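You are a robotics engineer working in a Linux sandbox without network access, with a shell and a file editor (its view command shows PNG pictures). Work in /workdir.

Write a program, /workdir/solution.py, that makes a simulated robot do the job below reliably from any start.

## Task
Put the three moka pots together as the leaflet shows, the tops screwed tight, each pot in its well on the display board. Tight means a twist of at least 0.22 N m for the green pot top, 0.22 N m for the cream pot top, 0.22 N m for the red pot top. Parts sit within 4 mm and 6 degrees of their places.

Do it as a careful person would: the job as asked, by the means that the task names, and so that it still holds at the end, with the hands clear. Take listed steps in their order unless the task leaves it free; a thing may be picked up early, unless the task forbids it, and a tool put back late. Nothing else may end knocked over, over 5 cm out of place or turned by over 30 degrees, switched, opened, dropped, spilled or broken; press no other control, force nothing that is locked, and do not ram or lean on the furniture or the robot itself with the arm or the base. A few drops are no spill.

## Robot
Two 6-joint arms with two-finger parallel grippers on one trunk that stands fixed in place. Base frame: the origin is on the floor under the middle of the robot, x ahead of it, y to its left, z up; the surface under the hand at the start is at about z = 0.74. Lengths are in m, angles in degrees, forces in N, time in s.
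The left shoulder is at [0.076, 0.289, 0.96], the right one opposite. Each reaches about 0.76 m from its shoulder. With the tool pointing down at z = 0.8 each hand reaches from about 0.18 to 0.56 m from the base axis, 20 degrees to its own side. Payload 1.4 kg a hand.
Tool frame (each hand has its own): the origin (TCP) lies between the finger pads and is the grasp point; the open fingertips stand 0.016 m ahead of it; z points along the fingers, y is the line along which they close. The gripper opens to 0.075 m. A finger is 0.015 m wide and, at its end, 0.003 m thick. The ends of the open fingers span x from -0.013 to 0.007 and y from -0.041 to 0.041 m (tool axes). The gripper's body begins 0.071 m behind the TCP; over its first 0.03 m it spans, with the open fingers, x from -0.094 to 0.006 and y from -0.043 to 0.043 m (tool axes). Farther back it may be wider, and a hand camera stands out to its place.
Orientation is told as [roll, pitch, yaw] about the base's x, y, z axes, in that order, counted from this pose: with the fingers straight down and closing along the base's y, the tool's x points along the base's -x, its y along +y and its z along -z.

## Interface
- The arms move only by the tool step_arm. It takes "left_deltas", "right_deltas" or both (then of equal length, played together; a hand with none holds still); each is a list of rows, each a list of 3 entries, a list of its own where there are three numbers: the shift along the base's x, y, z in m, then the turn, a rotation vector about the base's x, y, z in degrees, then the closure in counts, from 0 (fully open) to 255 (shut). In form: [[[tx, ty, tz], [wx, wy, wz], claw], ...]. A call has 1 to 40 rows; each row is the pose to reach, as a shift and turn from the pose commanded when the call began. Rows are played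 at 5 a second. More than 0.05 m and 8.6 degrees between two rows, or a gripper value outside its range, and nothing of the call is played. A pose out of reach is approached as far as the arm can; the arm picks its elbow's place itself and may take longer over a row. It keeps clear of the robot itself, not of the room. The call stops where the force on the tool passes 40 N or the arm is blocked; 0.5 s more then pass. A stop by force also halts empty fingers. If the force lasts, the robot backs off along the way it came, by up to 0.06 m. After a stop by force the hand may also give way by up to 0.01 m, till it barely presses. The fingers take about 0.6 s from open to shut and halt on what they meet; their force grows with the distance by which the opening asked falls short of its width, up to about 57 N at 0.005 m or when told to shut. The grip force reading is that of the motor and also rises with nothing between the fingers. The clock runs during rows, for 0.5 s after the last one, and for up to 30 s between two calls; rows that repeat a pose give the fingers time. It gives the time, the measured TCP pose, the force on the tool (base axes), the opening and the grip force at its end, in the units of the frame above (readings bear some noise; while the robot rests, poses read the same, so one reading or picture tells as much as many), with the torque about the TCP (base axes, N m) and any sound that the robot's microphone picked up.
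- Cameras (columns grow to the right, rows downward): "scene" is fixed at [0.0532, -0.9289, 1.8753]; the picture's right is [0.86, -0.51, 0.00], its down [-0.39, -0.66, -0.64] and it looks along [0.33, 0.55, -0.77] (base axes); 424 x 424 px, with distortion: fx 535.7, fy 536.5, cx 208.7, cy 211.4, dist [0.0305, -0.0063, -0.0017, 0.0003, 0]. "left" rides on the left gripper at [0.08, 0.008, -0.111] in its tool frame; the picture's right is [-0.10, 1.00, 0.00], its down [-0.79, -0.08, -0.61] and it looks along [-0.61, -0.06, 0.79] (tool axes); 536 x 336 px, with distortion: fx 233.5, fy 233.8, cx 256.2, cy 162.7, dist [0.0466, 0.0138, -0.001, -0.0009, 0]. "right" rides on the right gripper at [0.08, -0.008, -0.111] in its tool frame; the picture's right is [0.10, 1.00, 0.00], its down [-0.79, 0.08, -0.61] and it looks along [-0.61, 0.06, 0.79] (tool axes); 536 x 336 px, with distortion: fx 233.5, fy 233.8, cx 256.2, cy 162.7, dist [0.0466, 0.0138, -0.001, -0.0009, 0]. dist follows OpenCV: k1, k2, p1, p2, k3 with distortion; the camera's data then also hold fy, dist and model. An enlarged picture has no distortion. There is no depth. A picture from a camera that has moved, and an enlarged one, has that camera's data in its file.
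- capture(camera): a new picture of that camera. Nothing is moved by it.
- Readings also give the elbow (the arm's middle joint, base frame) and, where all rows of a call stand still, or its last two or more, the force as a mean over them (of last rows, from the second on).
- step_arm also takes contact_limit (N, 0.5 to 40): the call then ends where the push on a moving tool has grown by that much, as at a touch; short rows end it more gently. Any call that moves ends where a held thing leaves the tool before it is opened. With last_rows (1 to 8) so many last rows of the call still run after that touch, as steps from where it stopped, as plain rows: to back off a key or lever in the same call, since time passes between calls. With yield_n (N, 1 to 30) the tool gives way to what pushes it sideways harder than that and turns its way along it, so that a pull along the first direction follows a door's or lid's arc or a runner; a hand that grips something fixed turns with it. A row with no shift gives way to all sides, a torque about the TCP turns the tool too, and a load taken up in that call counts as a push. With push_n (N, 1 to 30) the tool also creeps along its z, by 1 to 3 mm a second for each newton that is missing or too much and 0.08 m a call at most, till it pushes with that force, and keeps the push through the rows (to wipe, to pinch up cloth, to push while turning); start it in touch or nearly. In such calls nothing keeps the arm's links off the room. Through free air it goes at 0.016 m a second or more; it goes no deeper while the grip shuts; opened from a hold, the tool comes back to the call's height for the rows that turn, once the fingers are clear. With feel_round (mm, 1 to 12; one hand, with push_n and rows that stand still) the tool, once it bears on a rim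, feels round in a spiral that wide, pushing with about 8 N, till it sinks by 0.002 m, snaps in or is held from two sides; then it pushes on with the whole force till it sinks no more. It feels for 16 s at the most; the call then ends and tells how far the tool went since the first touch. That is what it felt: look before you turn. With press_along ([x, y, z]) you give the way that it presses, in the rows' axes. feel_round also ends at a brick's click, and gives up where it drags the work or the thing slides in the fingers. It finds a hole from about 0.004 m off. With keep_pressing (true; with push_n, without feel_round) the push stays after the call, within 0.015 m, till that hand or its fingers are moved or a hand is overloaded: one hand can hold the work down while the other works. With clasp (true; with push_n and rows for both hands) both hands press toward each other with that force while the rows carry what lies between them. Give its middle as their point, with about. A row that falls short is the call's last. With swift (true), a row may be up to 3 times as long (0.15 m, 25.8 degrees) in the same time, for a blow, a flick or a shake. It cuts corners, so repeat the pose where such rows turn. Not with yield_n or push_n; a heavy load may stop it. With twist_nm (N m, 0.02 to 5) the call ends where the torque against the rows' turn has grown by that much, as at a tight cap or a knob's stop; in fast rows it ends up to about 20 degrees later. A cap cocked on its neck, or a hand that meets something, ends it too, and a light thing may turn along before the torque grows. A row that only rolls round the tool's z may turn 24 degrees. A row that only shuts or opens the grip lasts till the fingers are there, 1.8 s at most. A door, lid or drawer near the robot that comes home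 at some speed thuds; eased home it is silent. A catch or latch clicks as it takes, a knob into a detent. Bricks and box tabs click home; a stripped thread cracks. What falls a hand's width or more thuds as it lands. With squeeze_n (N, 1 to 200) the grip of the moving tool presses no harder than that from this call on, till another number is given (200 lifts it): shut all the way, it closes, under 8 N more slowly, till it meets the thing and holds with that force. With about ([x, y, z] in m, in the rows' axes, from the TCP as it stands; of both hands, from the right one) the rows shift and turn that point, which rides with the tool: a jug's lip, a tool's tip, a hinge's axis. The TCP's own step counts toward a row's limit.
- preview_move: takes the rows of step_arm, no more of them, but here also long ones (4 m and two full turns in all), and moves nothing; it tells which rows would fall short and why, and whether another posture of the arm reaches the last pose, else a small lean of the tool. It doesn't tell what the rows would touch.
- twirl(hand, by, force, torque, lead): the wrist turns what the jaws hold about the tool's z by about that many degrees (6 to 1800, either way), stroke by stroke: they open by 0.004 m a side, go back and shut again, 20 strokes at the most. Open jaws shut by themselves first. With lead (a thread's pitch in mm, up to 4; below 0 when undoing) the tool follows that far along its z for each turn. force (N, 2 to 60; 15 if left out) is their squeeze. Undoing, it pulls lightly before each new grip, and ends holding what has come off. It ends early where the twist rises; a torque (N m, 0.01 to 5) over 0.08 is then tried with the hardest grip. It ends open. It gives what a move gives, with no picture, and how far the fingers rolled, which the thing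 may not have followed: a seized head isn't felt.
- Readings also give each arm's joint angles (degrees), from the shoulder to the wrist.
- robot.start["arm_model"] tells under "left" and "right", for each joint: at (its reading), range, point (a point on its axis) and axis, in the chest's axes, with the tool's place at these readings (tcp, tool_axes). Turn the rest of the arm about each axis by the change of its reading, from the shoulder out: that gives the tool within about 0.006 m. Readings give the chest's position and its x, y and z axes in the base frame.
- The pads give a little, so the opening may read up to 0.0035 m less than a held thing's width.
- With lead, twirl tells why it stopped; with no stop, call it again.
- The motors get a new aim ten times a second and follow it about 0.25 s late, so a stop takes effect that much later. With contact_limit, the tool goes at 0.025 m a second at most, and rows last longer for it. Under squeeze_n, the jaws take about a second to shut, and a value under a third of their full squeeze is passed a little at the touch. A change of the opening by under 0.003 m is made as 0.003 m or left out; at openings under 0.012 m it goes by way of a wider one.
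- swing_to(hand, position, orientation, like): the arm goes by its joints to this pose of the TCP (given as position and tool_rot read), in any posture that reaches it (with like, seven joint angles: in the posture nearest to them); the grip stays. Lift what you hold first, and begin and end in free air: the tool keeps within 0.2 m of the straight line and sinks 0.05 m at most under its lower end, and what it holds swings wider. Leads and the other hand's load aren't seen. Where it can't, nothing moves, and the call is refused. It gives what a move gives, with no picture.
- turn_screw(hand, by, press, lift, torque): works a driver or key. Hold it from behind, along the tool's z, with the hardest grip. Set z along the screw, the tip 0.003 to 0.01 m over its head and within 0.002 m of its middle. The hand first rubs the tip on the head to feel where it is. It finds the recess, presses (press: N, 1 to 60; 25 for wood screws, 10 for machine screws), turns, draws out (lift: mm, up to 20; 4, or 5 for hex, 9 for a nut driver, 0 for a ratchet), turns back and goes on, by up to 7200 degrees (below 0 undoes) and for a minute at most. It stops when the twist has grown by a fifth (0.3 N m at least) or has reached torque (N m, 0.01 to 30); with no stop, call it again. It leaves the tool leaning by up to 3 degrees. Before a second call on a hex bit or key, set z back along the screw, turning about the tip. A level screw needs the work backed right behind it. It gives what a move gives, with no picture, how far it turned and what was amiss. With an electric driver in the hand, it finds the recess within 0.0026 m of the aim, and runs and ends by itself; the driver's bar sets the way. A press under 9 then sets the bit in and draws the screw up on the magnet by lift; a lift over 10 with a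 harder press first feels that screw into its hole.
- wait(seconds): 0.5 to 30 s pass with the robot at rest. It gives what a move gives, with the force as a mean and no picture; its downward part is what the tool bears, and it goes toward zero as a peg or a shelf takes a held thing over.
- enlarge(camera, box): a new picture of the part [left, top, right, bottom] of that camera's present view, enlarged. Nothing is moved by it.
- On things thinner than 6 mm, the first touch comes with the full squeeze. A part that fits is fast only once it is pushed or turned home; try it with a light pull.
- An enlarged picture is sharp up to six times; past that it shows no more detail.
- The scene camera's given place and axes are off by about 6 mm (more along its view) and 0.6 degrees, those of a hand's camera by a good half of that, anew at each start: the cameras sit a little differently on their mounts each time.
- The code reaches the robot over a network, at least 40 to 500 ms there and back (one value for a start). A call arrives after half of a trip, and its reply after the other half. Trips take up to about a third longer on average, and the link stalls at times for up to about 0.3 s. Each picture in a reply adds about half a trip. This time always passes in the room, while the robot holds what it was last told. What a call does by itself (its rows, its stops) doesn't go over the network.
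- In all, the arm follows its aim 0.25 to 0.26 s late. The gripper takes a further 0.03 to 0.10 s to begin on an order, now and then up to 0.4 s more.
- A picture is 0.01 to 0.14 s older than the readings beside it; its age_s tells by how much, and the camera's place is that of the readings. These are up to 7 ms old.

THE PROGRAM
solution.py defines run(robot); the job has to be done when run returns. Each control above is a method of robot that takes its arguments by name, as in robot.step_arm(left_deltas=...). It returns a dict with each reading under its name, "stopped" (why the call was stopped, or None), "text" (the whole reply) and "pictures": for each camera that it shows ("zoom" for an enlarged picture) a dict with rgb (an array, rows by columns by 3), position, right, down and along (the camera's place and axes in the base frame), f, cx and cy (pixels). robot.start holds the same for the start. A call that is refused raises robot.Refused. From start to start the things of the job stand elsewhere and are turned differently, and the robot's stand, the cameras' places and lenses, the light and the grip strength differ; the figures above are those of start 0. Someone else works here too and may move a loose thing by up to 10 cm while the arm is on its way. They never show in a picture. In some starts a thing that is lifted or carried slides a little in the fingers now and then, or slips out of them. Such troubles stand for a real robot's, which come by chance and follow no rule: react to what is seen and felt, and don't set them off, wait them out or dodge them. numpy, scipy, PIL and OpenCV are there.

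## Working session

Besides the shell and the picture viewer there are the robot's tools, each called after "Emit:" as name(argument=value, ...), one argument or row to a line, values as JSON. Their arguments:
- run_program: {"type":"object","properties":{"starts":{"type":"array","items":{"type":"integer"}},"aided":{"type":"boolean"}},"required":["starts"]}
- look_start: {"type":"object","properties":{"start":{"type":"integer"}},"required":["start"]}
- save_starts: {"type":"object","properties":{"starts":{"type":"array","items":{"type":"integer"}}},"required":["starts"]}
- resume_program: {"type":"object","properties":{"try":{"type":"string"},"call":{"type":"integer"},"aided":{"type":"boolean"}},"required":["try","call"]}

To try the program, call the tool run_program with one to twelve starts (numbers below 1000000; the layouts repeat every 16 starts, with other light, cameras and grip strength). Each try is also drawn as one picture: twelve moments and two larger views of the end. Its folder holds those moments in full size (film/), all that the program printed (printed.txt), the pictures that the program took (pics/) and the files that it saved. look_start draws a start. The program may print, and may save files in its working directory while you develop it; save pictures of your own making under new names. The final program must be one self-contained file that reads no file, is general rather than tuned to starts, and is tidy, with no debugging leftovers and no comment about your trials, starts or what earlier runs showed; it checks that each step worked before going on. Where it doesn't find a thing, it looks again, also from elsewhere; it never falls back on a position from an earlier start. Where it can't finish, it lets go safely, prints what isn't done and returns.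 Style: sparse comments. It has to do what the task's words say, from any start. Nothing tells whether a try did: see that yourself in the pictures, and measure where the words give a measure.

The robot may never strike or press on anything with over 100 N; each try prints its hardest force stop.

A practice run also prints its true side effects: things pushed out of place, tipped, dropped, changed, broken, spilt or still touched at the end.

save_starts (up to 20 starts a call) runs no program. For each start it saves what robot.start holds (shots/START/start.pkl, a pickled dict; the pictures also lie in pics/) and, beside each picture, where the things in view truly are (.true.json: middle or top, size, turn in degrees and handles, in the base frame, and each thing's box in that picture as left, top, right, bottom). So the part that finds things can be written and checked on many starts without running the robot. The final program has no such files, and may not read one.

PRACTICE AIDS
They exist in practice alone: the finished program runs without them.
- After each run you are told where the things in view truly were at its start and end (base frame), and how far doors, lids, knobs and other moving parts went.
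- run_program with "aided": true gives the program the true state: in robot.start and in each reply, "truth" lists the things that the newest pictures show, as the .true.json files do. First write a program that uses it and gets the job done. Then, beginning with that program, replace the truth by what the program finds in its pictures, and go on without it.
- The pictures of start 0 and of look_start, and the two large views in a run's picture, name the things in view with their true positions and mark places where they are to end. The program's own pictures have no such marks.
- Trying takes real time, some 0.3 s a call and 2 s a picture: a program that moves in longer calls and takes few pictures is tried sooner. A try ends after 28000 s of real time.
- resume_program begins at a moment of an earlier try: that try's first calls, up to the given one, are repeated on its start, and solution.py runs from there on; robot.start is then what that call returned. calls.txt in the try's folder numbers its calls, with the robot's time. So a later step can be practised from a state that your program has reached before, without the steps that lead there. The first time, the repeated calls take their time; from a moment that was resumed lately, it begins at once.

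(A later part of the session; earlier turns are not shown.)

```bash
cd /workdir && cat src/a_geom.py src/b_shapes.py src/b_shapes2.py src/c_view.py
```

```text
"""Puts three moka pots together on their display board: boilers, funnels, plates, tops, lids.

The parts are found by laying their outlines on the pictures' edges; the same fits calibrate the arms and cameras.
"""

import contextlib
import copy
import functools
import itertools
import math
from collections import namedtuple

import cv2
import numpy as np
from scipy import ndimage
from scipy.spatial.transform import Rotation

UP = np.array([0.0, 0.0, 1.0])
DEG = math.pi / 180
CUBE = np.array([(x, y, z) for x in (-1, 1) for y in (-1, 1) for z in (-1, 1)], float)


def rot(v):
    return cv2.Rodrigues(np.asarray(v, float))[0]


def rotvec(R):
    return Rotation.from_matrix(R).as_rotvec()


def rot_y(a):
    return rot((0, a, 0))


def rot_z(a):
    return rot((0, 0, a))


def wrap(a):
    return (a + math.pi) % (2 * math.pi) - math.pi


def norm(v):
    return float(np.linalg.norm(v))


def unit(v):
    return np.asarray(v, float) / max(norm(v), 1e-12)


def lattice(*axes):
    return np.stack(np.meshgrid(*axes), -1).reshape(-1, len(axes))


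def pose(p=(0, 0, 0), R=None):
    T = np.eye(4)
    T[:3, 3] = p
    if R is not None:
        T[:3, :3] = R
    return T


def inv(T):
    return pose(-T[:3, :3].T @ T[:3, 3], T[:3, :3].T)


def apply(T, pts):
    return np.asarray(pts) @ T[:3, :3].T + T[:3, 3]


def above(T, height):
    return pose(height * UP) @ T


def yaw_of(T):
    return math.atan2(-T[0, 1], T[1, 1])


def leaning(T, degrees):
    return T[2, 2] < math.cos(degrees * DEG)


def righting(T):
    """The least turn that stands the z axis of a pose upright."""
    axis = np.cross(T[:3, 2], UP)
    return rot(unit(axis) * math.atan2(norm(axis), T[2, 2]))


def blend(A, B, s):
    turn = rot(s * rotvec(B[:3, :3] @ A[:3, :3].T))
    return pose(A[:3, 3] + s * (B[:3, 3] - A[:3, 3]), turn @ A[:3, :3])


# ---------------------------------------------------------------- the things of the job

SIZES = ("small", "medium", "large")
COLOURS = ("green", "cream", "red")
KINDS = ("boiler", "funnel", "plate", "top", "lid")


def circle(r, z, n):
    a = np.linspace(0, 2 * math.pi, n, endpoint=False)
    c, s = np.cos(a), np.sin(a)
    return np.stack([r * c, r * s, z + 0 * a], 1), np.stack([-s, c, 0 * a], 1)


def segment(a, b, n):
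    a, b = np.asarray(a, float), np.asarray(b, float)
    return a + np.linspace(0.06, 0.94, n)[:, None] * (b - a), np.tile(unit(b - a), (n, 1))


def polygon(corners, spacing):
    return [(*segment(a, b, int(math.dist(a, b) / spacing)), 1) for a, b in zip(corners, corners[1:] + corners[:1])]


def joined(pieces):
    return (np.vstack([p[0] for p in pieces]), np.vstack([p[1] for p in pieces]),
            np.concatenate([np.full(len(p[0]), float(p[2])) for p in pieces]))


class Round:
    """A turned part, given in mm as (radius, height) above the middle of its foot."""

    def __init__(self, kind, size):
        self.kind, self.size = kind, size
        self.name = f"{(COLOURS if kind in ('top', 'lid') else SIZES)[size]} {kind}"
        n = 23.5 + 3.5 * size
        paint = ("green", "plain", "red")[size]
        blocks, sides = [], []
        if kind == "boiler":
            h, b = 52 + 8 * size, 32 + 5 * size
            profile = [(0, 0), (b - 2, 0), (b, 2), (b - 0.3, 11), (n + 2.1, h - 13), (n, h - 12),
                       (n, h - 1), (n - 0.8, h), (n - 2.7, h), (n - 2.7, 3), (0, 3)]
            rings = [(n - 2.7, h, 1), (n - 0.8, h, 0.7), (n + 2.1, h - 13, 0.7), (b, 2, 0.3)]
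            flanks, sides, patches = [2, 3, 5], [(3, 6)], {"plain": [(n - 1.7, h)]}
        elif kind == "funnel":
            h, cup = 44 + 8 * size, 28.2 + 5 * size
            profile = [(0, 0), (4.5, 0), (4.5, cup - 9), (n - 3.9, cup), (n - 3.9, h - 1.2),
                       (n - 1, h - 1.2), (n - 1, h), (n - 5.3, h), (n - 5.3, cup), (0, cup)]
            rings = [(n - 5.3, h, 1), (n - 1, h, 1), (n - 3.9, cup, 0.5), (n - 5.3, cup, 0.3)]
            flanks, sides, patches = [1, 2, 3], [(1, 3), (3, 5)], {"plain": [(n - 3, h)]}
        elif kind == "plate":
            h = 7.5
            profile = [(0, 0), (n - 8, 0), (n - 7, 2.6), (n - 0.9, 2.6), (n - 0.9, 6.6), (n - 1.8, h), (0, h)]
            rings = [(n - 7.2, h, 0.6), (n - 0.9, 6.6, 1), (n - 0.9, 2.6, 0.8)]
            flanks, patches = [], {"plain": [(n - 4, h)]}
        elif kind == "top":
            h = 66 + 8 * size
            profile = [(0, 16), (n + 1.2, 16), (n + 1.2, 0), (n + 3.5, 0), (n + 3.5, 18.2), (n + 0.2, 20.3),
                       (n + 7, h), (n + 4.4, h), (n - 1.6, 18.3), (6, 18.3), (3.5, h - 17.6), (0, h - 17.6)]
            rings = [(n + 4.4, h, 1), (n + 7, h, 1), (3.5, h - 17.6, 1), (n + 3.5, 18.2, 0.7),
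                     (n + 0.2, 20.3, 0.6), (n + 3.5, 0, 0.3), (n - 1.6, 18.3, 0.5)]
            flanks, patches = [5], {paint: [(n + 3, h - 8), (n, h - 32), (n + 6.5, h - 8), (n + 4, h - 32)]}
            blocks = [(-n - 7, 11, h), (n + 26, 15, h)]
            bends = np.array([(n + 12, 0, h - 10), (n + 25, 0, h - 9.5), (n + 32, 0, h - 18), (n + 34, 0, h - 40)])
            self.handle = joined([(*segment(a / 1000, b / 1000, 6), 1) for a, b in zip(bends, bends[1:])])[:2]
        else:
            h = 29
            profile = [(0, 0), (n + 2, 0), (n + 3, 5), (n + 7, 5), (n + 7, 7), (8, 14), (8, 24),
                       (7, 27), (4, 28.6), (0, h)]
            rings = [(n + 7, 7, 1), (8, 14, 0.7)]
            flanks, patches = [5], {paint: [(n, 10)], "black": [(7.5, 26)]}
        self.height = h / 1000
        self.profile = np.array(profile) / 1000
        self.radius = self.profile[:, 0].max()
        self.neck = n / 1000
        self.rings = [(r / 1000, z / 1000, w) for r, z, w in rings]
        self.flanks = flanks
        self.patches = [(np.vstack([circle(r, z, 40)[0] for r, z in at]) / 1000, colour)
                        for colour, at in patches.items()]
        self.leans = [math.atan2(*(self.profile[j] - self.profile[i])[::-1]) for i, j in sides]
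        self.mark = np.array([0, 0, self.rings[0][1]])
        self.blocks = [(0, self.radius, self.height), *np.divide(blocks, 1000)]
        self.foot = circle(self.neck, 0, 8)[0]
        self.skin = np.vstack([circle(r, z, 16)[0] for r, z in self.profile])
        self.hull = np.vstack([circle(r, 0, 10)[0] + (x, 0, 0) for x, r, _ in self.blocks] + [(0, 0, 0)])

    def rest(self, lean):
        """Its pose on a level surface, leaning toward x, with its middle over the origin."""
        lowest = (self.profile @ (abs(math.sin(lean)), -math.cos(lean))).max()
        return pose((-self.height / 2 * math.sin(lean), 0, lowest), rot_y(lean))

    def distance(self, pts):
        return np.min([np.maximum(np.hypot(pts[..., 0] - x, pts[..., 1]) - r, np.abs(pts[..., 2] - top / 2) - top / 2)
                       for x, r, top in self.blocks], 0)

    def hides(self, pts, eye):
        """Which of the points (own frame) the body hides from the eye."""
        d = eye - pts
        length = np.linalg.norm(d, axis=1, keepdims=True)
        d = d / length
        (r0, z0), (dr, dz) = self.profile[:-1].T, np.diff(self.profile, axis=0).T
        dz = np.where(dz == 0, 1e-5, dz)
        k = dr / dz
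        u, v = r0 + k * (pts[:, 2:] - z0), k * d[:, 2:]
        a = (d[:, :2] ** 2).sum(1, keepdims=True) - v * v + 1e-12
        b = (pts[:, :2] * d[:, :2]).sum(1, keepdims=True) - u * v
        disc = b * b - a * ((pts[:, :2] ** 2).sum(1, keepdims=True) - u * u)
        hit = np.zeros(len(pts), bool)
        for sign in (-1, 1):
            t = (-b + sign * np.sqrt(np.abs(disc))) / a
            s = (pts[:, 2:] + t * d[:, 2:] - z0) / dz
            hit |= ((disc > 0) & (t > 0.0003) & (t < length) & (s >= 0) & (s <= 1)).any(1)
        return hit

    def outline(self, eye, spacing=0.002):
        """Points, tangents and weights of the edges that are seen from the eye."""
        pieces = [(*circle(r, z, max(12, int(2 * math.pi * r / spacing))), w) for r, z, w in self.rings]
        for i in self.flanks:
            (r0, z0), (r1, z1) = self.profile[i], self.profile[i + 1]
            c = (r0 + (r1 - r0) / (z1 - z0) * (eye[2] - z0)) / max(norm(eye[:2]), 1e-6)
            for side in (-1, 1) if abs(c) < 0.95 else ():
                R = rot_z(math.atan2(eye[1], eye[0]) + side * math.acos(c))
                count = max(2, int((z1 - z0) * norm(eye[:2]) / norm(eye) / spacing))
                pieces.append((*segment(R @ (r0, 0, z0), R @ (r1, 0, z1), count), 0.4))
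        pts, tangents, weights = joined(pieces)
        seen = ~self.hides(pts, eye)
        return pts[seen], tangents[seen], weights[seen]


class Board:
    kind, name, patches = "board", "display board", ()
    half = np.array([0.19, 0.06])
    height, floor, radius = 0.018, 0.012, 0.2
    wells = np.array([[-0.135, 0.005, 0], [-0.005, 0.005, 0], [0.13, 0.005, 0]])
    well_radii = (0.0333, 0.0383, 0.0433)
    mark, foot = np.array([0, 0, height]), CUBE * (*half, 0)

    def distance(self, pts):
        return np.maximum((np.abs(pts[..., :2]) - self.half).max(-1), pts[..., 2] - self.height)

    def hides(self, pts, eye):
        d = eye - pts
        through = pts + d * ((self.height - pts[:, 2]) / d[:, 2])[:, None]
        open_air = (np.linalg.norm(through[:, None, :2] - self.wells[:, :2], axis=2) < self.well_radii).any(1)
        return (pts[:, 2] < self.height - 0.0003) & (np.abs(through[:, :2]) < self.half).all(1) & ~open_air

    def outline(self, eye, spacing=0.002):
        pieces = []
        for centre, r in zip(self.wells, self.well_radii):
            pts, tangents = circle(r, self.height, int(4 * r / spacing))
            pieces.append((pts + centre, tangents, 1))
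        corners = [(*(self.half * s), self.height) for s in ((1, 1), (-1, 1), (-1, -1), (1, -1))]
        return joined(pieces + polygon(corners, 2 * spacing))


class Leaflet:
    """The slanted card; its origin is the middle of its lower edge."""

    kind, name, patches = "leaflet", "leaflet", ()
    half, lean, depth, height, radius = 0.21, 0.15, 0.193, 0.265, 0.25
    mark, foot = np.array([lean, 0, height]) / 2, (CUBE + (1, 0, 0)) * (lean / 2, half, 0)
    facing = unit((-height, 0, lean))

    def distance(self, pts):
        return np.max([pts @ self.facing, np.abs(pts[..., 1]) - self.half, pts[..., 2] - self.height], 0)

    def corners(self, margin=0.0):
        ends = [self.mark + s * (norm(self.mark) + margin) * unit(self.mark) for s in (-1, -1, 1, 1)]
        return [end + (0, s * (self.half + margin), 0) for end, s in zip(ends, (-1, 1, 1, -1))]

    def hides(self, pts, eye):
        s = (pts @ self.facing) / ((pts - eye) @ self.facing)
        through = pts + s[:, None] * (eye - pts)
        return (s > 0) & (s < 1) & (np.abs(through[:, 1]) < self.half) & (through[:, 2] < self.height)

    def outline(self, eye, spacing=0.002):
        pts, tangents, weights = joined(polygon(self.corners(), 3 * spacing))
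        return pts, tangents, 0.3 * weights


class Gripper:
    """The hand in its own frame: z from the TCP back to the wrist, x away from the camera."""

    kind, radius, mark = "gripper", 0.04, np.zeros(3)
    opening, tip = 0.075, 0.016
    sections = ((-16, 6, 0, 3), (10, 29, 1.3, 7.4), (40, 59, 3, 19.7), (53, 94, 4, 24), (72, 94, 4, 24))
    edges = (((-6.2, 3.4, -13), (-6.2, 6.9, 7), 12), ((-6.2, 8.5, 13), (-6.2, 19.75, 40), 16),
             ((-3, 0, -15.7), (3, 0, -15.7), 3), ((9, 0.1, -11.8), (23, 0.25, 4.45), 10),
             ((-5.8, 0.6, -16.4), (-5.8, 1.9, -16.4), 4))

    def __init__(self, gap):
        self.gap = gap

    def on_finger(self, side, pts):
        return (np.asarray(pts) / 1000 + (0, self.gap / 2, 0)) * (1, side, 1)

    def outline(self, eye, spacing=None):
        return joined([(*segment(*self.on_finger(side, (a, b)), n), 1)
                       for side in (-1, 1) for a, b, n in self.edges])

    def solids(self):
        """Corners of the convex pieces of the fingers and the body."""
        slices = [[(x, y, z) for x in (-6.2, far) for y in (inner, outer)] for z, far, inner, outer in self.sections]
        pieces = [self.on_finger(side, a + b) for side in (-1, 1) for a, b in zip(slices, slices[1:])]
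        return pieces + [np.array([(x, y, z) for x in (-0.007, 0.097) for y in (-0.045, 0.045) for z in (0.056, 0.1)])]

    def balls(self):
        """Centres and radii of balls that make up the hand, its camera and the wrist."""
        plates = [(x, outer, z) for z, far, _, outer in self.sections for x in np.linspace(-6, far, 5)]
        plates += [(a + b) / 2 for a, b in zip(np.array(plates), plates[5:15])]
        balls = [(*p, 0) for side in (-1, 1) for p in self.on_finger(side, plates)]
        balls += [(x, y, 0.08, 0.02) for x in (0.01, 0.045, 0.08) for y in (-0.03, 0, 0.03)]
        balls += [(0.044, 0, z, 0.045) for z in (0.12, 0.16, 0.2, 0.24)]
        balls += [(-0.088, 0, 0.122, 0.026), (-0.045, 0, 0.121, 0.02)]
        return np.hsplit(np.array(balls), [3])


# ---------------------------------------------------------------- pictures

def sample(image, uv):
    flat = np.asarray(uv, np.float32).reshape(-1, 2)
    rows = -(-len(flat) // 1024)
    grid = np.resize(flat, (max(rows, 1), 1024, 2))
    out = cv2.remap(image, grid, None, cv2.INTER_LINEAR, borderMode=cv2.BORDER_REPLICATE)
    return out.reshape(-1, *image.shape[2:])[:len(flat)].reshape(*np.shape(uv)[:-1], *image.shape[2:])


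def edge_field(image):
    """Edge strength, saturated, as a vector at twice the edge normal's angle."""
    a = b = 0
    for channel in range(3):
        tone = np.log(image[..., channel] + 40)
        gx, gy = cv2.Scharr(tone, -1, 1, 0, scale=1 / 32), cv2.Scharr(tone, -1, 0, 1, scale=1 / 32)
        a, b = a + gx * gx - gy * gy, b + 2 * gx * gy
    power = cv2.magnitude(a, b)
    level = 0.5 * power + cv2.GaussianBlur(power, (0, 0), 2) + 0.03 ** 2
    return cv2.merge([a / level, b / level])


class View:
    """A picture with its lens; all points are given in the camera's own frame."""

    def __init__(self, picture):
        self.rgb = np.asarray(picture["rgb"], np.uint8)
        self.size = np.array(self.rgb.shape[1::-1])
        self.focal = np.array([picture["f"], picture.get("fy", picture["f"])])
        self.centre = np.array([picture["cx"], picture["cy"]]) - 0.5
        self.dist = np.asarray(picture.get("dist", np.zeros(5)), float)
        axes = np.array([picture["right"], picture["down"], picture["along"]]).T
        self.given = pose(picture["position"], Rotation.from_matrix(axes).as_matrix())
        self.smooth = cv2.GaussianBlur(self.rgb.astype(np.float32), (0, 0), 0.7)
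        self.clear = np.ones(self.rgb.shape[:2], np.float32)
        self.clear[:3] = self.clear[-3:] = self.clear[:, :3] = self.clear[:, -3:] = 0
        self.fields = {}

    def project(self, pts):
        pts = np.asarray(pts)
        xy = np.clip(pts[..., :2] / np.maximum(pts[..., 2:], 1e-3), -3, 3)
        if self.dist.any():
            k1, k2, p1, p2, k3 = self.dist
            x, y = xy[..., 0], xy[..., 1]
            rr = np.minimum(x * x + y * y, 2.2)
            gain = 1 + rr * (k1 + rr * (k2 + rr * k3))
            xy = np.stack([x * gain + 2 * p1 * x * y + p2 * (rr + 2 * x * x),
                           y * gain + 2 * p2 * x * y + p1 * (rr + 2 * y * y)], -1)
        return xy * self.focal + self.centre

    def cover(self, solids):
        mask = np.zeros(self.clear.shape, np.uint8)
        for corners in solids:
            cv2.fillConvexPoly(mask, cv2.convexHull(np.round(self.project(corners)).astype(np.int32)), 1)
        self.clear = self.clear * (1 - cv2.dilate(mask, np.ones((5, 5), np.uint8)))

    def trace(self, pts, tangents):
        """Pixels and unit normals of edge points."""
        uv = self.project(pts)
        t = self.project(pts + 1e-4 * tangents) - uv
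        t /= np.linalg.norm(t, axis=-1, keepdims=True) + 1e-12
        return uv, t[..., ::-1] * (1, -1)

    def field(self, blur=0.0):
        if blur not in self.fields:
            self.fields[blur] = cv2.GaussianBlur(self.field(), (0, 0), blur) if blur else edge_field(self.smooth)
        return self.fields[blur]

    def support(self, uv, normals, blur=0.0):
        f = sample(self.field(blur), uv)
        nx, ny = normals[..., 0], normals[..., 1]
        return f[..., 0] * (nx * nx - ny * ny) + f[..., 1] * 2 * nx * ny

    def quality(self, pts, tangents, weights):
        """How well an outline lies on edges; edges of one direction alone count for little."""
        uv, normals = self.trace(pts, tangents)
        support, weights = self.support(uv, normals), balanced(normals, weights)
        by_direction = weights * (circle(1, 0, 9)[0][:, :2] @ normals.T) ** 2
        return float(min(support @ weights, 1.6 * (by_direction @ support / by_direction.sum(1)).min()))

    def edges(self, uv, normals, reach):
        """Offset of the nearest clear edge along each normal, and its weight."""
        steps = np.arange(-math.ceil(reach) - 1.5, math.ceil(reach) + 1.6, 0.5)
        line = uv[:, None] + steps[:, None] * normals[:, None]
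        along = (normals[:, ::-1] * (1, -1))[:, None]
        colour = sum(sample(self.smooth, line + k * along) for k in (-1, 0, 1)) / 3
        slope = np.linalg.norm(colour[:, 3:] - colour[:, :-3], axis=2) / 1.5
        where = (steps[3:] + steps[:-3])[1:-1] / 2
        before, here, after = slope[:, :-2], slope[:, 1:-1], slope[:, 2:]
        peak = (here >= before) & (here > after)
        best = (peak * np.sqrt(here) * np.exp(-0.5 * (where / (0.7 * reach)) ** 2)).argmax(1)
        i = np.arange(len(uv))
        a, b, c = before[i, best], here[i, best], after[i, best]
        offset = where[best] + 0.25 * np.clip((c - a) / (2 * b - a - c + 1e-6), -1, 1)
        return offset, peak[i, best] * b * b / (b * b + 50)


def balanced(normals, weights):
    """Weights that sum to one and give each direction of edge about the same say."""
    alike = np.maximum(4 * (normals @ normals.T) ** 2 - 3, 0)
    weights = weights / (alike @ weights + 0.05 * weights.sum())
    return weights / weights.sum()


def shifted(T, x, pivot):
    """T moved by x: a shift, and a turn about the pivot, both in the frame that T lies in."""
    R = rot(x[3:])
    return pose(pivot + x[:3] - R @ pivot, R) @ T


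def visible_outline(view, shape, T, blockers=(), spacing=0.002):
    pts, tangents, weights = shape.outline(inv(T)[:3, 3], spacing)
    pts, tangents = apply(T, pts), tangents @ T[:3, :3].T
    seen = (sample(view.clear, view.project(pts)) > 0.99) & (pts[:, 2] > 0.02)
    for other, place in blockers:
        back = inv(place)
        seen &= ~other.hides(apply(back, pts), back[:3, 3])
    share = weights[seen].sum() / max(weights.sum(), 1e-9)
    return pts[seen], tangents[seen], weights[seen], share


def edge_slopes(view, pts, tangents, pivot):
    """Pixels and normals of edge points, and how they move along these with a motion about the pivot."""
    uv, normals = view.trace(pts, tangents)
    slope = np.stack([((view.project(pts + 1e-5 * e) - uv) * normals).sum(1) for e in np.eye(3)], 1) / 1e-5
    return uv, normals, np.hstack([slope, np.cross(pts - pivot, slope)])


def edge_equations(view, pts, tangents, weights, pivot, reach):
    """Normal equations for the small motion about the pivot that lays the points on edges."""
    uv, normals, J = edge_slopes(view, pts, tangents, pivot)
    offset, strength = view.edges(uv, normals, reach)
    w = weights * strength / (1 + (offset / (0.35 * reach)) ** 2) ** 2
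    return J.T @ (J * w[:, None]), J.T @ (w * offset)
```

```bash
cd /workdir && cat src/d_model.py src/e_camera.py src/f_arm.py
```

```text
# ---------------------------------------------------------------- estimation

def spread(*sigmas):
    """Covariance of a pose from three sigmas in mm and three in degrees."""
    return np.diag((np.array(sigmas, float) * ([0.001] * 3 + [DEG] * 3)) ** 2)


def motion(A, B, point):
    """The small motion about a point that takes pose A to pose B."""
    M = B @ inv(A)
    return np.concatenate([apply(M, point) - point, rotvec(M[:3, :3])])


def twice(R):
    return np.kron(np.eye(2), R)


def lever(arm):
    """Carries a small motion over to a pivot that lies farther by this arm."""
    M = np.eye(6)
    M[:3, 3:] = np.cross(np.eye(3), arm).T
    return M


class Filter:
    """One Kalman filter over the errors of the arms, the cameras and the things."""

    def __init__(self):
        self.cov = np.zeros((0, 0))
        self.slots = {}

    def reset(self, owner, cov):
        if owner not in self.slots:
            self.slots[owner] = slice(len(self.cov), len(self.cov) + len(cov))
            self.cov = np.pad(self.cov, (0, len(cov)))
        s = self.slots[owner]
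        self.cov[s] = self.cov[:, s] = 0
        self.cov[s, s] = cov

    def loosen(self, owner, cov):
        self.cov[self.slots[owner], self.slots[owner]] += cov

    def state(self):
        return self.cov.copy(), {owner: dict(vars(owner)) for owner in self.slots}

    def restore(self, cov, owners):
        self.cov = cov.copy()
        for owner, values in owners.items():
            vars(owner).update(values)

    def slope(self, frame, against, point):
        """How the motion of one frame against another depends on all errors."""
        J = np.zeros((6, len(self.cov)))
        for sign, f in ((1, frame), (-1, against)):
            while f is not None:
                J[:, self.slots[f]] += sign * f.slope(point)
                f = f.parent
        return J

    def update(self, J, information, pull):
        gain = self.cov @ J.T @ np.linalg.inv(np.eye(len(J)) + information @ J @ self.cov @ J.T)
        self.cov -= gain @ information @ J @ self.cov
        self.cov = (self.cov + self.cov.T) / 2
        change = gain @ pull
        for owner, s in self.slots.items():
            owner.correct(change[s])


class Frame:
    """An uncertain pose, in the room or riding on another frame."""

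    def __init__(self, estimate, shape=None):
        self.estimate, self.shape = estimate, shape
        self.local, self.parent = None, None
        self.mark = np.zeros(3) if shape is None else shape.mark

    def put(self, local, cov, parent=None):
        self.local, self.parent = local, parent
        self.estimate.reset(self, cov)
        return self

    @property
    def pose(self):
        return self.local if self.parent is None else self.parent.pose @ self.local

    @property
    def at(self):
        return self.pose[:3, 3]

    @property
    def held(self):
        return isinstance(self.parent, Chain)

    def slope(self, point):
        M = lever(point - apply(self.pose, self.mark))
        return M if self.parent is None else M @ twice(self.parent.pose[:3, :3])

    def correct(self, x):
        self.local = shifted(self.local, x, apply(self.local, self.mark))


class Chain:
    """The links of an arm, and the errors by which the hand's true pose differs from its reading."""

    parent = None
    axes = np.array([(0, 0, 1), (0, 1, 0), (0, 1, 0), (0, 1, 0), (1, 0, 0), (0, 0, 1)], float)
    links = np.array([(0, 0, 0), (0.02, 0, 0), (0, 0, 0.264), (0.245, 0, 0.06), (0, 0, -0.074), (0, 0, 0)])
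    foot, wrist = np.array([0.06, 0.3, 0]), np.array([0.044, 0, 0.1663])
    sigmas = np.concatenate([[0.0045] * 3, [0.001] * 18, DEG * np.array(
        [2, 2, 2, 2, 2, 4] + [0.15] * 6 + [0, 1, 1, 10, 10, 0] + [0.8, 0.8])])

    def __init__(self, estimate, side, chest):
        self.base = chest + self.foot * (1, side, 1)
        ends = DEG * np.array([[148 * side, -88, -62, -178, -88, -118], [-173 * side, 118, 85, -2, 88, 118]])
        self.low, self.high = ends.min(0), ends.max(0)
        self.estimate, self.angles = estimate, np.zeros(6)
        self.forget()

    def forget(self):
        self.errors = np.zeros(len(self.sigmas))
        self.estimate.reset(self, np.diag(self.sigmas ** 2))
        self.set(self.angles)

    def frames(self, q, shifts=np.zeros((7, 3)), lean=(0, 0)):
        out = [pose(self.base, rot((*lean, 0)))]
        for link, shift, axis, angle in zip(self.links, shifts, self.axes, q):
            out.append(out[-1] @ pose(link + shift, rot(axis * angle)))
        return out[1:] + [out[-1] @ pose(shifts[6] - self.wrist)]

    def solve(self, T):
        """Joint angles of a pose as it is read; the arm is stretched out toward one that is too far."""
        w = apply(T, self.wrist) - self.base
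        swing = math.atan2(w[1], w[0])
        M = rot_z(-swing) @ T[:3, :3]
        pitch = math.atan2(M[0, 2], M[2, 2])
        upper, fore, drop = self.links[2, 2], norm(self.links[3]), -self.links[4, 2]
        r, z = norm(w[:2]) - self.links[1, 0] + drop * math.sin(pitch), w[2] + drop * math.cos(pitch)
        d = min(max(math.hypot(r, z), 0.05), upper + fore - 1e-6)
        shoulder = math.atan2(r, z) - math.acos((upper ** 2 + d * d - fore ** 2) / (2 * upper * d))
        elbow = (math.asin((upper ** 2 + fore ** 2 - d * d) / (2 * upper * fore))
                 + math.atan2(self.links[3, 2], self.links[3, 0]))
        return np.array([swing, shoulder, elbow, pitch - shoulder - elbow,
                         -math.asin(np.clip(M[1, 2], -1, 1)), math.atan2(M[1, 0], M[1, 1])])

    def truly(self, q, errors=None):
        shifts, offsets, gains, sags, lean = np.split(self.errors if errors is None else errors, (21, 27, 33, 39))
        frames = np.array(self.frames(q))
        axes = np.einsum("kij,kj->ki", frames[:6, :3, :3], self.axes)
        loads = np.cross(axes, apply(frames[6], (0.044, 0, 0.1)) - frames[:6, :3, 3])[:, 2]
        return self.frames(q + offsets + gains * q + sags * loads, shifts.reshape(7, 3), lean)[6]

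    def angles_for(self, T, margin=0.0):
        """The angles to command so that the hand truly gets to T; None if there are none."""
        aim = T
        for _ in range(3):
            q = self.solve(aim)
            aim = self.frames(q)[6] @ inv(self.truly(q)) @ T
        q = self.solve(aim)
        return q if (q > self.low + margin).all() and (q < self.high - margin).all() else None

    def heading(self, point):
        return math.atan2(point[1] - self.base[1], point[0] - self.base[0])

    def drift(self, share):
        self.estimate.loosen(self, np.diag((share * self.sigmas) ** 2))

    def set(self, q):
        self.angles, self.pose, self.slopes = q, self.truly(q), None

    def slope(self, point):
        if self.slopes is None:
            self.slopes = np.array([motion(self.pose, self.truly(self.angles, self.errors + e), self.pose[:3, 3])
                                    for e in 1e-5 * np.eye(len(self.errors))]).T / 1e-5
        return lever(point - self.pose[:3, 3]) @ self.slopes

    def correct(self, x):
        self.errors = self.errors + x
        self.pose = self.truly(self.angles)


def search(view, pts, tangents, weights, pivot, cov, count=120, step=1.5):
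    """The likely motion about the pivot that lays the outline best on the picture's edges."""
    pick = slice(None, None, max(1, len(pts) // count))
    pts, tangents, weights = pts[pick], tangents[pick], weights[pick] / weights[pick].sum()
    values, vectors = np.linalg.eigh(cov)
    root = vectors * np.sqrt(np.maximum(values, 0))
    J = edge_slopes(view, pts, tangents, pivot)[2] @ root
    values, vectors = np.linalg.eigh(2 * J.T @ (J * weights[:, None]))
    pixels, ways = np.sqrt(np.maximum(values[3:], 1e-9)), (root @ vectors[:, 3:]).T

    def support(x):
        R = Rotation.from_rotvec(x[:, 3:]).as_matrix().transpose(0, 2, 1)
        traced = view.trace((pts - pivot) @ R + (pivot + x[:, :3])[:, None], tangents @ R)
        return view.support(*traced, 0.9 * 1.5 ** round(math.log(pitch / step, 1.5))) @ weights

    best, extent, pitch = np.zeros(3), 3.5 * pixels, step
    while np.prod(2 * (extent // pitch) + 1) > 6000:
        pitch *= 1.2
    while True:
        axes = [np.arange(-(e // pitch), e // pitch + 1) * pitch / p for e, p in zip(extent, pixels)]
        grid = best + lattice(*axes)
        score = np.concatenate([support(x) for x in np.array_split(grid @ ways, 1 + len(grid) // 100)])
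        best = grid[(score * np.exp(-0.015 * (grid ** 2).sum(1))).argmax()]
        if pitch <= step:
            return best @ ways
        extent, pitch = np.minimum(extent, 1.5 * pitch), max(step, pitch / 2.5)


Fit = namedtuple("Fit", "information pull quality share points pose")


def fit(view, shape, T, cov, blockers=()):
    """Lays a shape that is expected at T (camera frame) on the picture.

    Gives the information and pull of its edges, their quality, the share and number of them in view, and its pose.
    """
    pivot = apply(T, shape.mark)
    spacing = float(np.clip(3 * norm(pivot) / view.focal[0], 0.001, 0.003))
    pts, tangents, weights, share = visible_outline(view, shape, T, blockers, spacing)
    if len(pts) < 20:
        return None
    x = search(view, pts, tangents, weights, pivot, cov)
    for reaches in ((3, 2.2), (1.8, 1.5, 1.5)):
        placed = shifted(T, x, pivot)
        pts, tangents, weights, share = visible_outline(view, shape, placed, blockers, spacing)
        if len(pts) < 20:
            return None
        for reach in reaches:
            M = shifted(T, x, pivot) @ inv(placed)
            outline = apply(M, pts), tangents @ M[:3, :3].T
            information, pull = edge_equations(view, *outline, weights, pivot + x[:3], reach)
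            pull = pull + information @ x
            x = cov @ np.linalg.solve(np.eye(6) + information @ cov, pull)
    return Fit(information, pull, view.quality(*outline, weights), share, len(pts), shifted(T, x, pivot))


def tilted(T, mark):
    """The pose, and poses that are tilted all round about the mark."""
    tilts = [(0, 0, 0), *circle(10 * DEG, 0, 6)[0], *circle(20 * DEG, 0, 12)[0]]
    return [T @ pose(mark, rot(tilt)) @ pose(-mark) for tilt in tilts]


Sight = namedtuple("Sight", "quality share credible")
SURE = 0.55


def in_line(shape, mark, other, other_mark):
    """Whether two shapes with these marks (camera frame) may overlap in a picture."""
    sizes = sum(math.hypot(s.radius, s.mark[2]) / norm(m) for s, m in ((shape, mark), (other, other_mark)))
    return norm(unit(mark) - unit(other_mark)) < sizes


class Camera(Frame):
    def __init__(self, estimate, robot, name):
        super().__init__(estimate)
        self.robot, self.name = robot, name

    def picture(self, box=None):
        if box is None:
            return View(self.robot.capture(camera=self.name)["pictures"][self.name])
        return View(self.robot.enlarge(camera=self.name, box=[int(b) for b in box])["pictures"]["zoom"])

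    def mosaic(self, area):
        """One sharp picture of the points of an area, put together from enlarged ones."""
        whole = self.picture()
        seen = apply(inv(whole.given), area)
        uv = whole.project(seen)
        uv = uv[((uv > 0) & (uv < whole.size - 1)).all(1)]
        zoom = float(np.clip(np.median(seen[:, 2]) / whole.focal[0] / 0.0008, 2, 5))
        low, side = np.floor(uv.min(0)), int(whole.size.min() / zoom)
        size = tuple(int(n) for n in (uv.max(0) - low) * zoom)
        f, centre = whole.focal[0] * zoom, (whole.centre - low) * zoom
        total = np.zeros((*size[::-1], 4), np.float32)
        for cell in np.unique((uv - low) // (side - 8), axis=0):
            corner = np.clip(low + cell * (side - 8) - 4, 0, whole.size - side)
            tile = self.picture([*corner, *(corner + side)])
            fade = np.minimum(cv2.distanceTransform(tile.clear.astype(np.uint8), cv2.DIST_C, 3), 12)[..., None]
            scale = f / tile.focal[0]
            warp = np.column_stack([scale * np.eye(2), centre - scale * tile.centre])
            total += cv2.warpAffine(np.dstack([tile.rgb * fade, fade]), warp, size)
        right, down, along, position = whole.given[:3].T
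        view = View({"rgb": total[..., :3] / np.maximum(total[..., 3:], 1e-3), "f": f, "cx": centre[0] + 0.5,
                     "cy": centre[1] + 0.5, "right": right, "down": down, "along": along, "position": position})
        view.clear *= total[..., 3] > 3
        return view

    def expectation(self, thing, point=None):
        J = twice(self.pose[:3, :3].T) @ self.estimate.slope(
            thing, self, apply(thing.pose, thing.mark) if point is None else point)
        return J, J @ self.estimate.cov @ J.T

    def in_view(self, view, things):
        """The things that reach into the picture, each with its pose and with what may hide it."""
        back = inv(self.pose)
        poses = {t: back @ t.pose for t in things}
        marks = {t: apply(T, t.mark) for t, T in poses.items()}
        found = []
        for t in things:
            outside = np.abs(view.project(marks[t]) - view.size / 2) - view.size / 2
            if marks[t][2] > 0.03 and outside.max() < view.focal[0] * t.shape.radius / marks[t][2]:
                near = [o for o in things if o is not t and in_line(t.shape, marks[t], o.shape, marks[o])]
                found.append((t, poses[t], [(o.shape, poses[o]) for o in near]))
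        return found

    def align(self, view, things):
        """A first, coarse fit of the camera to all that it sees."""
        found = self.in_view(view, things)
        outlines = [visible_outline(view, t.shape, T, blockers) for t, T, blockers in found]
        if sum(len(o[0]) for o in outlines) < 40:
            return
        pts, tangents, weights = (np.concatenate([o[k] for o in outlines]) for k in range(3))
        pivot = pts.mean(0)
        J = np.average([self.expectation(f[0], apply(self.pose, pivot))[0] for f in found], 0,
                       [len(o[0]) for o in outlines])
        cov = J @ self.estimate.cov @ J.T
        slopes = edge_slopes(view, pts, tangents, pivot)[2]
        information = slopes.T @ slopes / len(pts)
        if np.trace(information @ cov) > 3 ** 2:
            x = search(view, pts, tangents, weights, pivot, cov, 400)
            self.estimate.update(J, information / 2, information @ x / 2)

    def measure(self, view, thing, blockers=(), doubted=False):
        """Fits one thing and, if the fit is credible, learns from it; a doubted one may have shifted or tilted."""
        J, cov = self.expectation(thing)
        T = inv(self.pose) @ thing.pose
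        floor = spread(0.15, 0.15, 0.9, 0.3, 0.3, 0.3) * max(1.0, norm(T[:3, 3]) / view.focal[0] / 0.0005) ** 2
        result = fit(view, thing.shape, T, cov + 4 * floor, blockers)
        if result is None:
            return Sight(0.0, 0.0, False)
        information, pull, quality, share, points, _ = result
        if doubted and quality < SURE and isinstance(thing.shape, Round):
            fits = [fit(view, thing.shape, P, spread(4, 4, 4, 4, 4, 4), blockers) for P in tilted(T, thing.mark)]
            best = max([result] + [f for f in fits if f and f.share > 0.4], key=lambda f: f.quality)
            if best.quality > max(0.45, quality + 0.13):
                thing.local = thing.local @ inv(T) @ best.pose
                self.estimate.loosen(thing, spread(3, 3, 3, 4, 4, 4))
                return self.measure(view, thing, blockers)
        damping = np.linalg.inv(np.eye(6) + information @ floor)
        information, pull = damping @ information, damping @ pull
        x = np.linalg.solve(information + np.linalg.inv(100 * (cov + floor)), pull)
        surprise = x @ np.linalg.solve(np.eye(6) + information @ cov, information @ x)
        credible = quality > 0.28 and (share > 0.2 or points > 80) and surprise < 40
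        if credible:
            self.estimate.update(J, information, pull)
        return Sight(quality, share, credible)

    def observe(self, view, things, doubted):
        self.align(view, [t for t in things if not t.held])
        found = self.in_view(view, things)
        found.sort(key=lambda f: -f[0].shape.radius / norm(f[1][:3, 3]))
        return {thing: self.measure(view, thing, blockers, thing in doubted) for thing, _, blockers in found}


# ---------------------------------------------------------------- the arms

class Trouble(Exception):
    """A step did not work out."""


class Stopped(Trouble):
    """A move ended early."""


def reading(reply, side):
    return pose(reply[side + "_position"], Rotation.from_euler("xyz", reply[side + "_tool_rot"], True).as_matrix())


def distance(A, B, shift, turn):
    """The way from A to B, counted in steps of this shift (m) or turn (degrees)."""
    return max(norm(B[:3, 3] - A[:3, 3]) / shift, norm(rotvec(B[:3, :3] @ A[:3, :3].T)) / DEG / turn)


class Arm:
    def __init__(self, robot, estimate, name):
        self.robot, self.name, self.side = robot, name, 1 if name == "left" else -1
        self.chain = Chain(estimate, self.side, robot.start["chest position"])
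        self.fingers = Frame(estimate, Gripper(Gripper.opening)).put(np.eye(4), np.zeros((6, 6)), self.chain)
        self.note(robot.start)
        self.command, self.claw = self.read, 0
        self.mount = inv(self.read) @ View(robot.start["pictures"][name]).given
        self.camera = Camera(estimate, robot, name).put(self.mount, spread(2.7, 2.7, 3, 0.25, 0.25, 0.25), self.chain)

    def note(self, reply):
        self.read = reading(reply, self.name)
        self.force = np.array(reply[self.name + "_contact_force"])
        self.torque = np.array(reply[self.name + "_torque"])
        self.gap = self.fingers.shape.gap = reply[self.name + "_finger_gap"]
        self.chain.set(self.chain.solve(self.read))

    @property
    def pose(self):
        return self.chain.pose

    def picture(self, box=None):
        """A picture of the hand's camera, with the fingers measured and then masked."""
        view = self.camera.picture(box)
        self.read = view.given @ inv(self.mount)
        self.chain.set(self.chain.solve(self.read))
        self.camera.measure(view, self.fingers)
        view.cover([apply(inv(self.camera.local), corners) for corners in self.fingers.shape.solids()])
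        return view

    def solids(self, q=None):
        """Corners of boxes round the arm's links."""
        frames = self.chain.frames(self.chain.angles if q is None else q)
        joints = [self.chain.base - 0.05 * UP] + [T[:3, 3] for T in frames[1:5]]
        links = [np.vstack([a + 0.04 * CUBE, b + 0.04 * CUBE]) for a, b in zip(joints, joints[1:])]
        hand = [(0.045, 0, 0.1) + CUBE * (0.06, 0.065, 0.115), (-0.05, 0, 0.122) + CUBE * (0.06, 0.03, 0.025)]
        return links + [apply(frames[6], corners) for corners in hand]

    def play(self, aims, **options):
        """Plays poses, given as they are read, as rows."""
        for k in range(0, len(aims), 40):
            rows = [[(T[:3, 3] - self.command[:3, 3]).tolist(),
                     (rotvec(T[:3, :3] @ self.command[:3, :3].T) / DEG).tolist(), self.claw] for T in aims[k:k + 40]]
            try:
                reply = self.robot.step_arm(**{self.name + "_deltas": rows}, **options)
            except self.robot.Refused as refusal:
                raise Trouble(f"the {self.name} arm refused a move: {refusal}") from None
            self.note(reply)
            self.command = self.read if reply["stopped"] else aims[k:k + 40][-1]
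            if reply["stopped"]:
                raise Stopped(reply["stopped"])
            if "out of reach" in reply["text"]:
                self.anchor(reply)

    def anchor(self, reply):
        """After a row that fell short, makes the pose that was reached the commanded one."""
        self.command = self.read
        with contextlib.suppress(self.robot.Refused):
            self.note(self.robot.swing_to(hand=self.name, position=reply[self.name + "_position"],
                                          orientation=reply[self.name + "_tool_rot"],
                                          like=reply[self.name + "_joint angles"]))

    def aim(self, T):
        q = self.chain.angles_for(T)
        if q is None:
            raise Trouble(f"a pose is out of the {self.name} arm's reach")
        return self.chain.frames(q)[6]

    def line(self, aim, step, **options):
        n = max(1, math.ceil(distance(self.command, aim, step, 7)))
        self.play([blend(self.command, aim, (i + 1) / n) for i in range(n)], **options)

    def move(self, T, step=0.02, **options):
        self.line(self.aim(T), step, **options)

    def ease(self, T):
        """Comes down to T so slowly that the hand trails steadily."""
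        over = above(T, 0.01)
        if self.chain.angles_for(over) is not None:
            self.move(over)
        self.move(T, 0.004)

    def stir(self, radius):
        turns = np.linspace(0, 6 * math.pi, 25)
        self.play([pose(rot_z(a) @ (radius * math.sin(a / 6), 0, 0)) @ self.command for a in turns])

    def creep(self, T, **options):
        """Moves slowly by what is left from where the hand is to T."""
        aim = self.aim(T)
        self.line(pose(np.clip(self.command[:3, 3] - self.read[:3, 3], -0.005, 0.005)) @ aim, 0.004, **options)

    def bend(self, q1):
        q0, n = self.chain.solve(self.command), 1
        while np.abs(q1 - q0).max() > 0.2 * DEG:
            aims = [self.chain.frames(q0 + (q1 - q0) * i / n)[6] for i in range(n + 1)]
            worst = max(distance(a, b, 0.04, 8) for a, b in zip(aims, aims[1:]))
            if worst < 1:
                return self.play(aims[1:])
            n = math.ceil(n * worst + 0.01)

    def open_to(self, gap):
        """Sets the opening for the moves to come."""
        self.claw = int(np.clip(round(255 * (1 - gap / Gripper.opening)), 0, 255))

    def grip(self, gap, squeeze=200):
        self.open_to(gap)
        self.play([self.command], squeeze_n=squeeze)
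```

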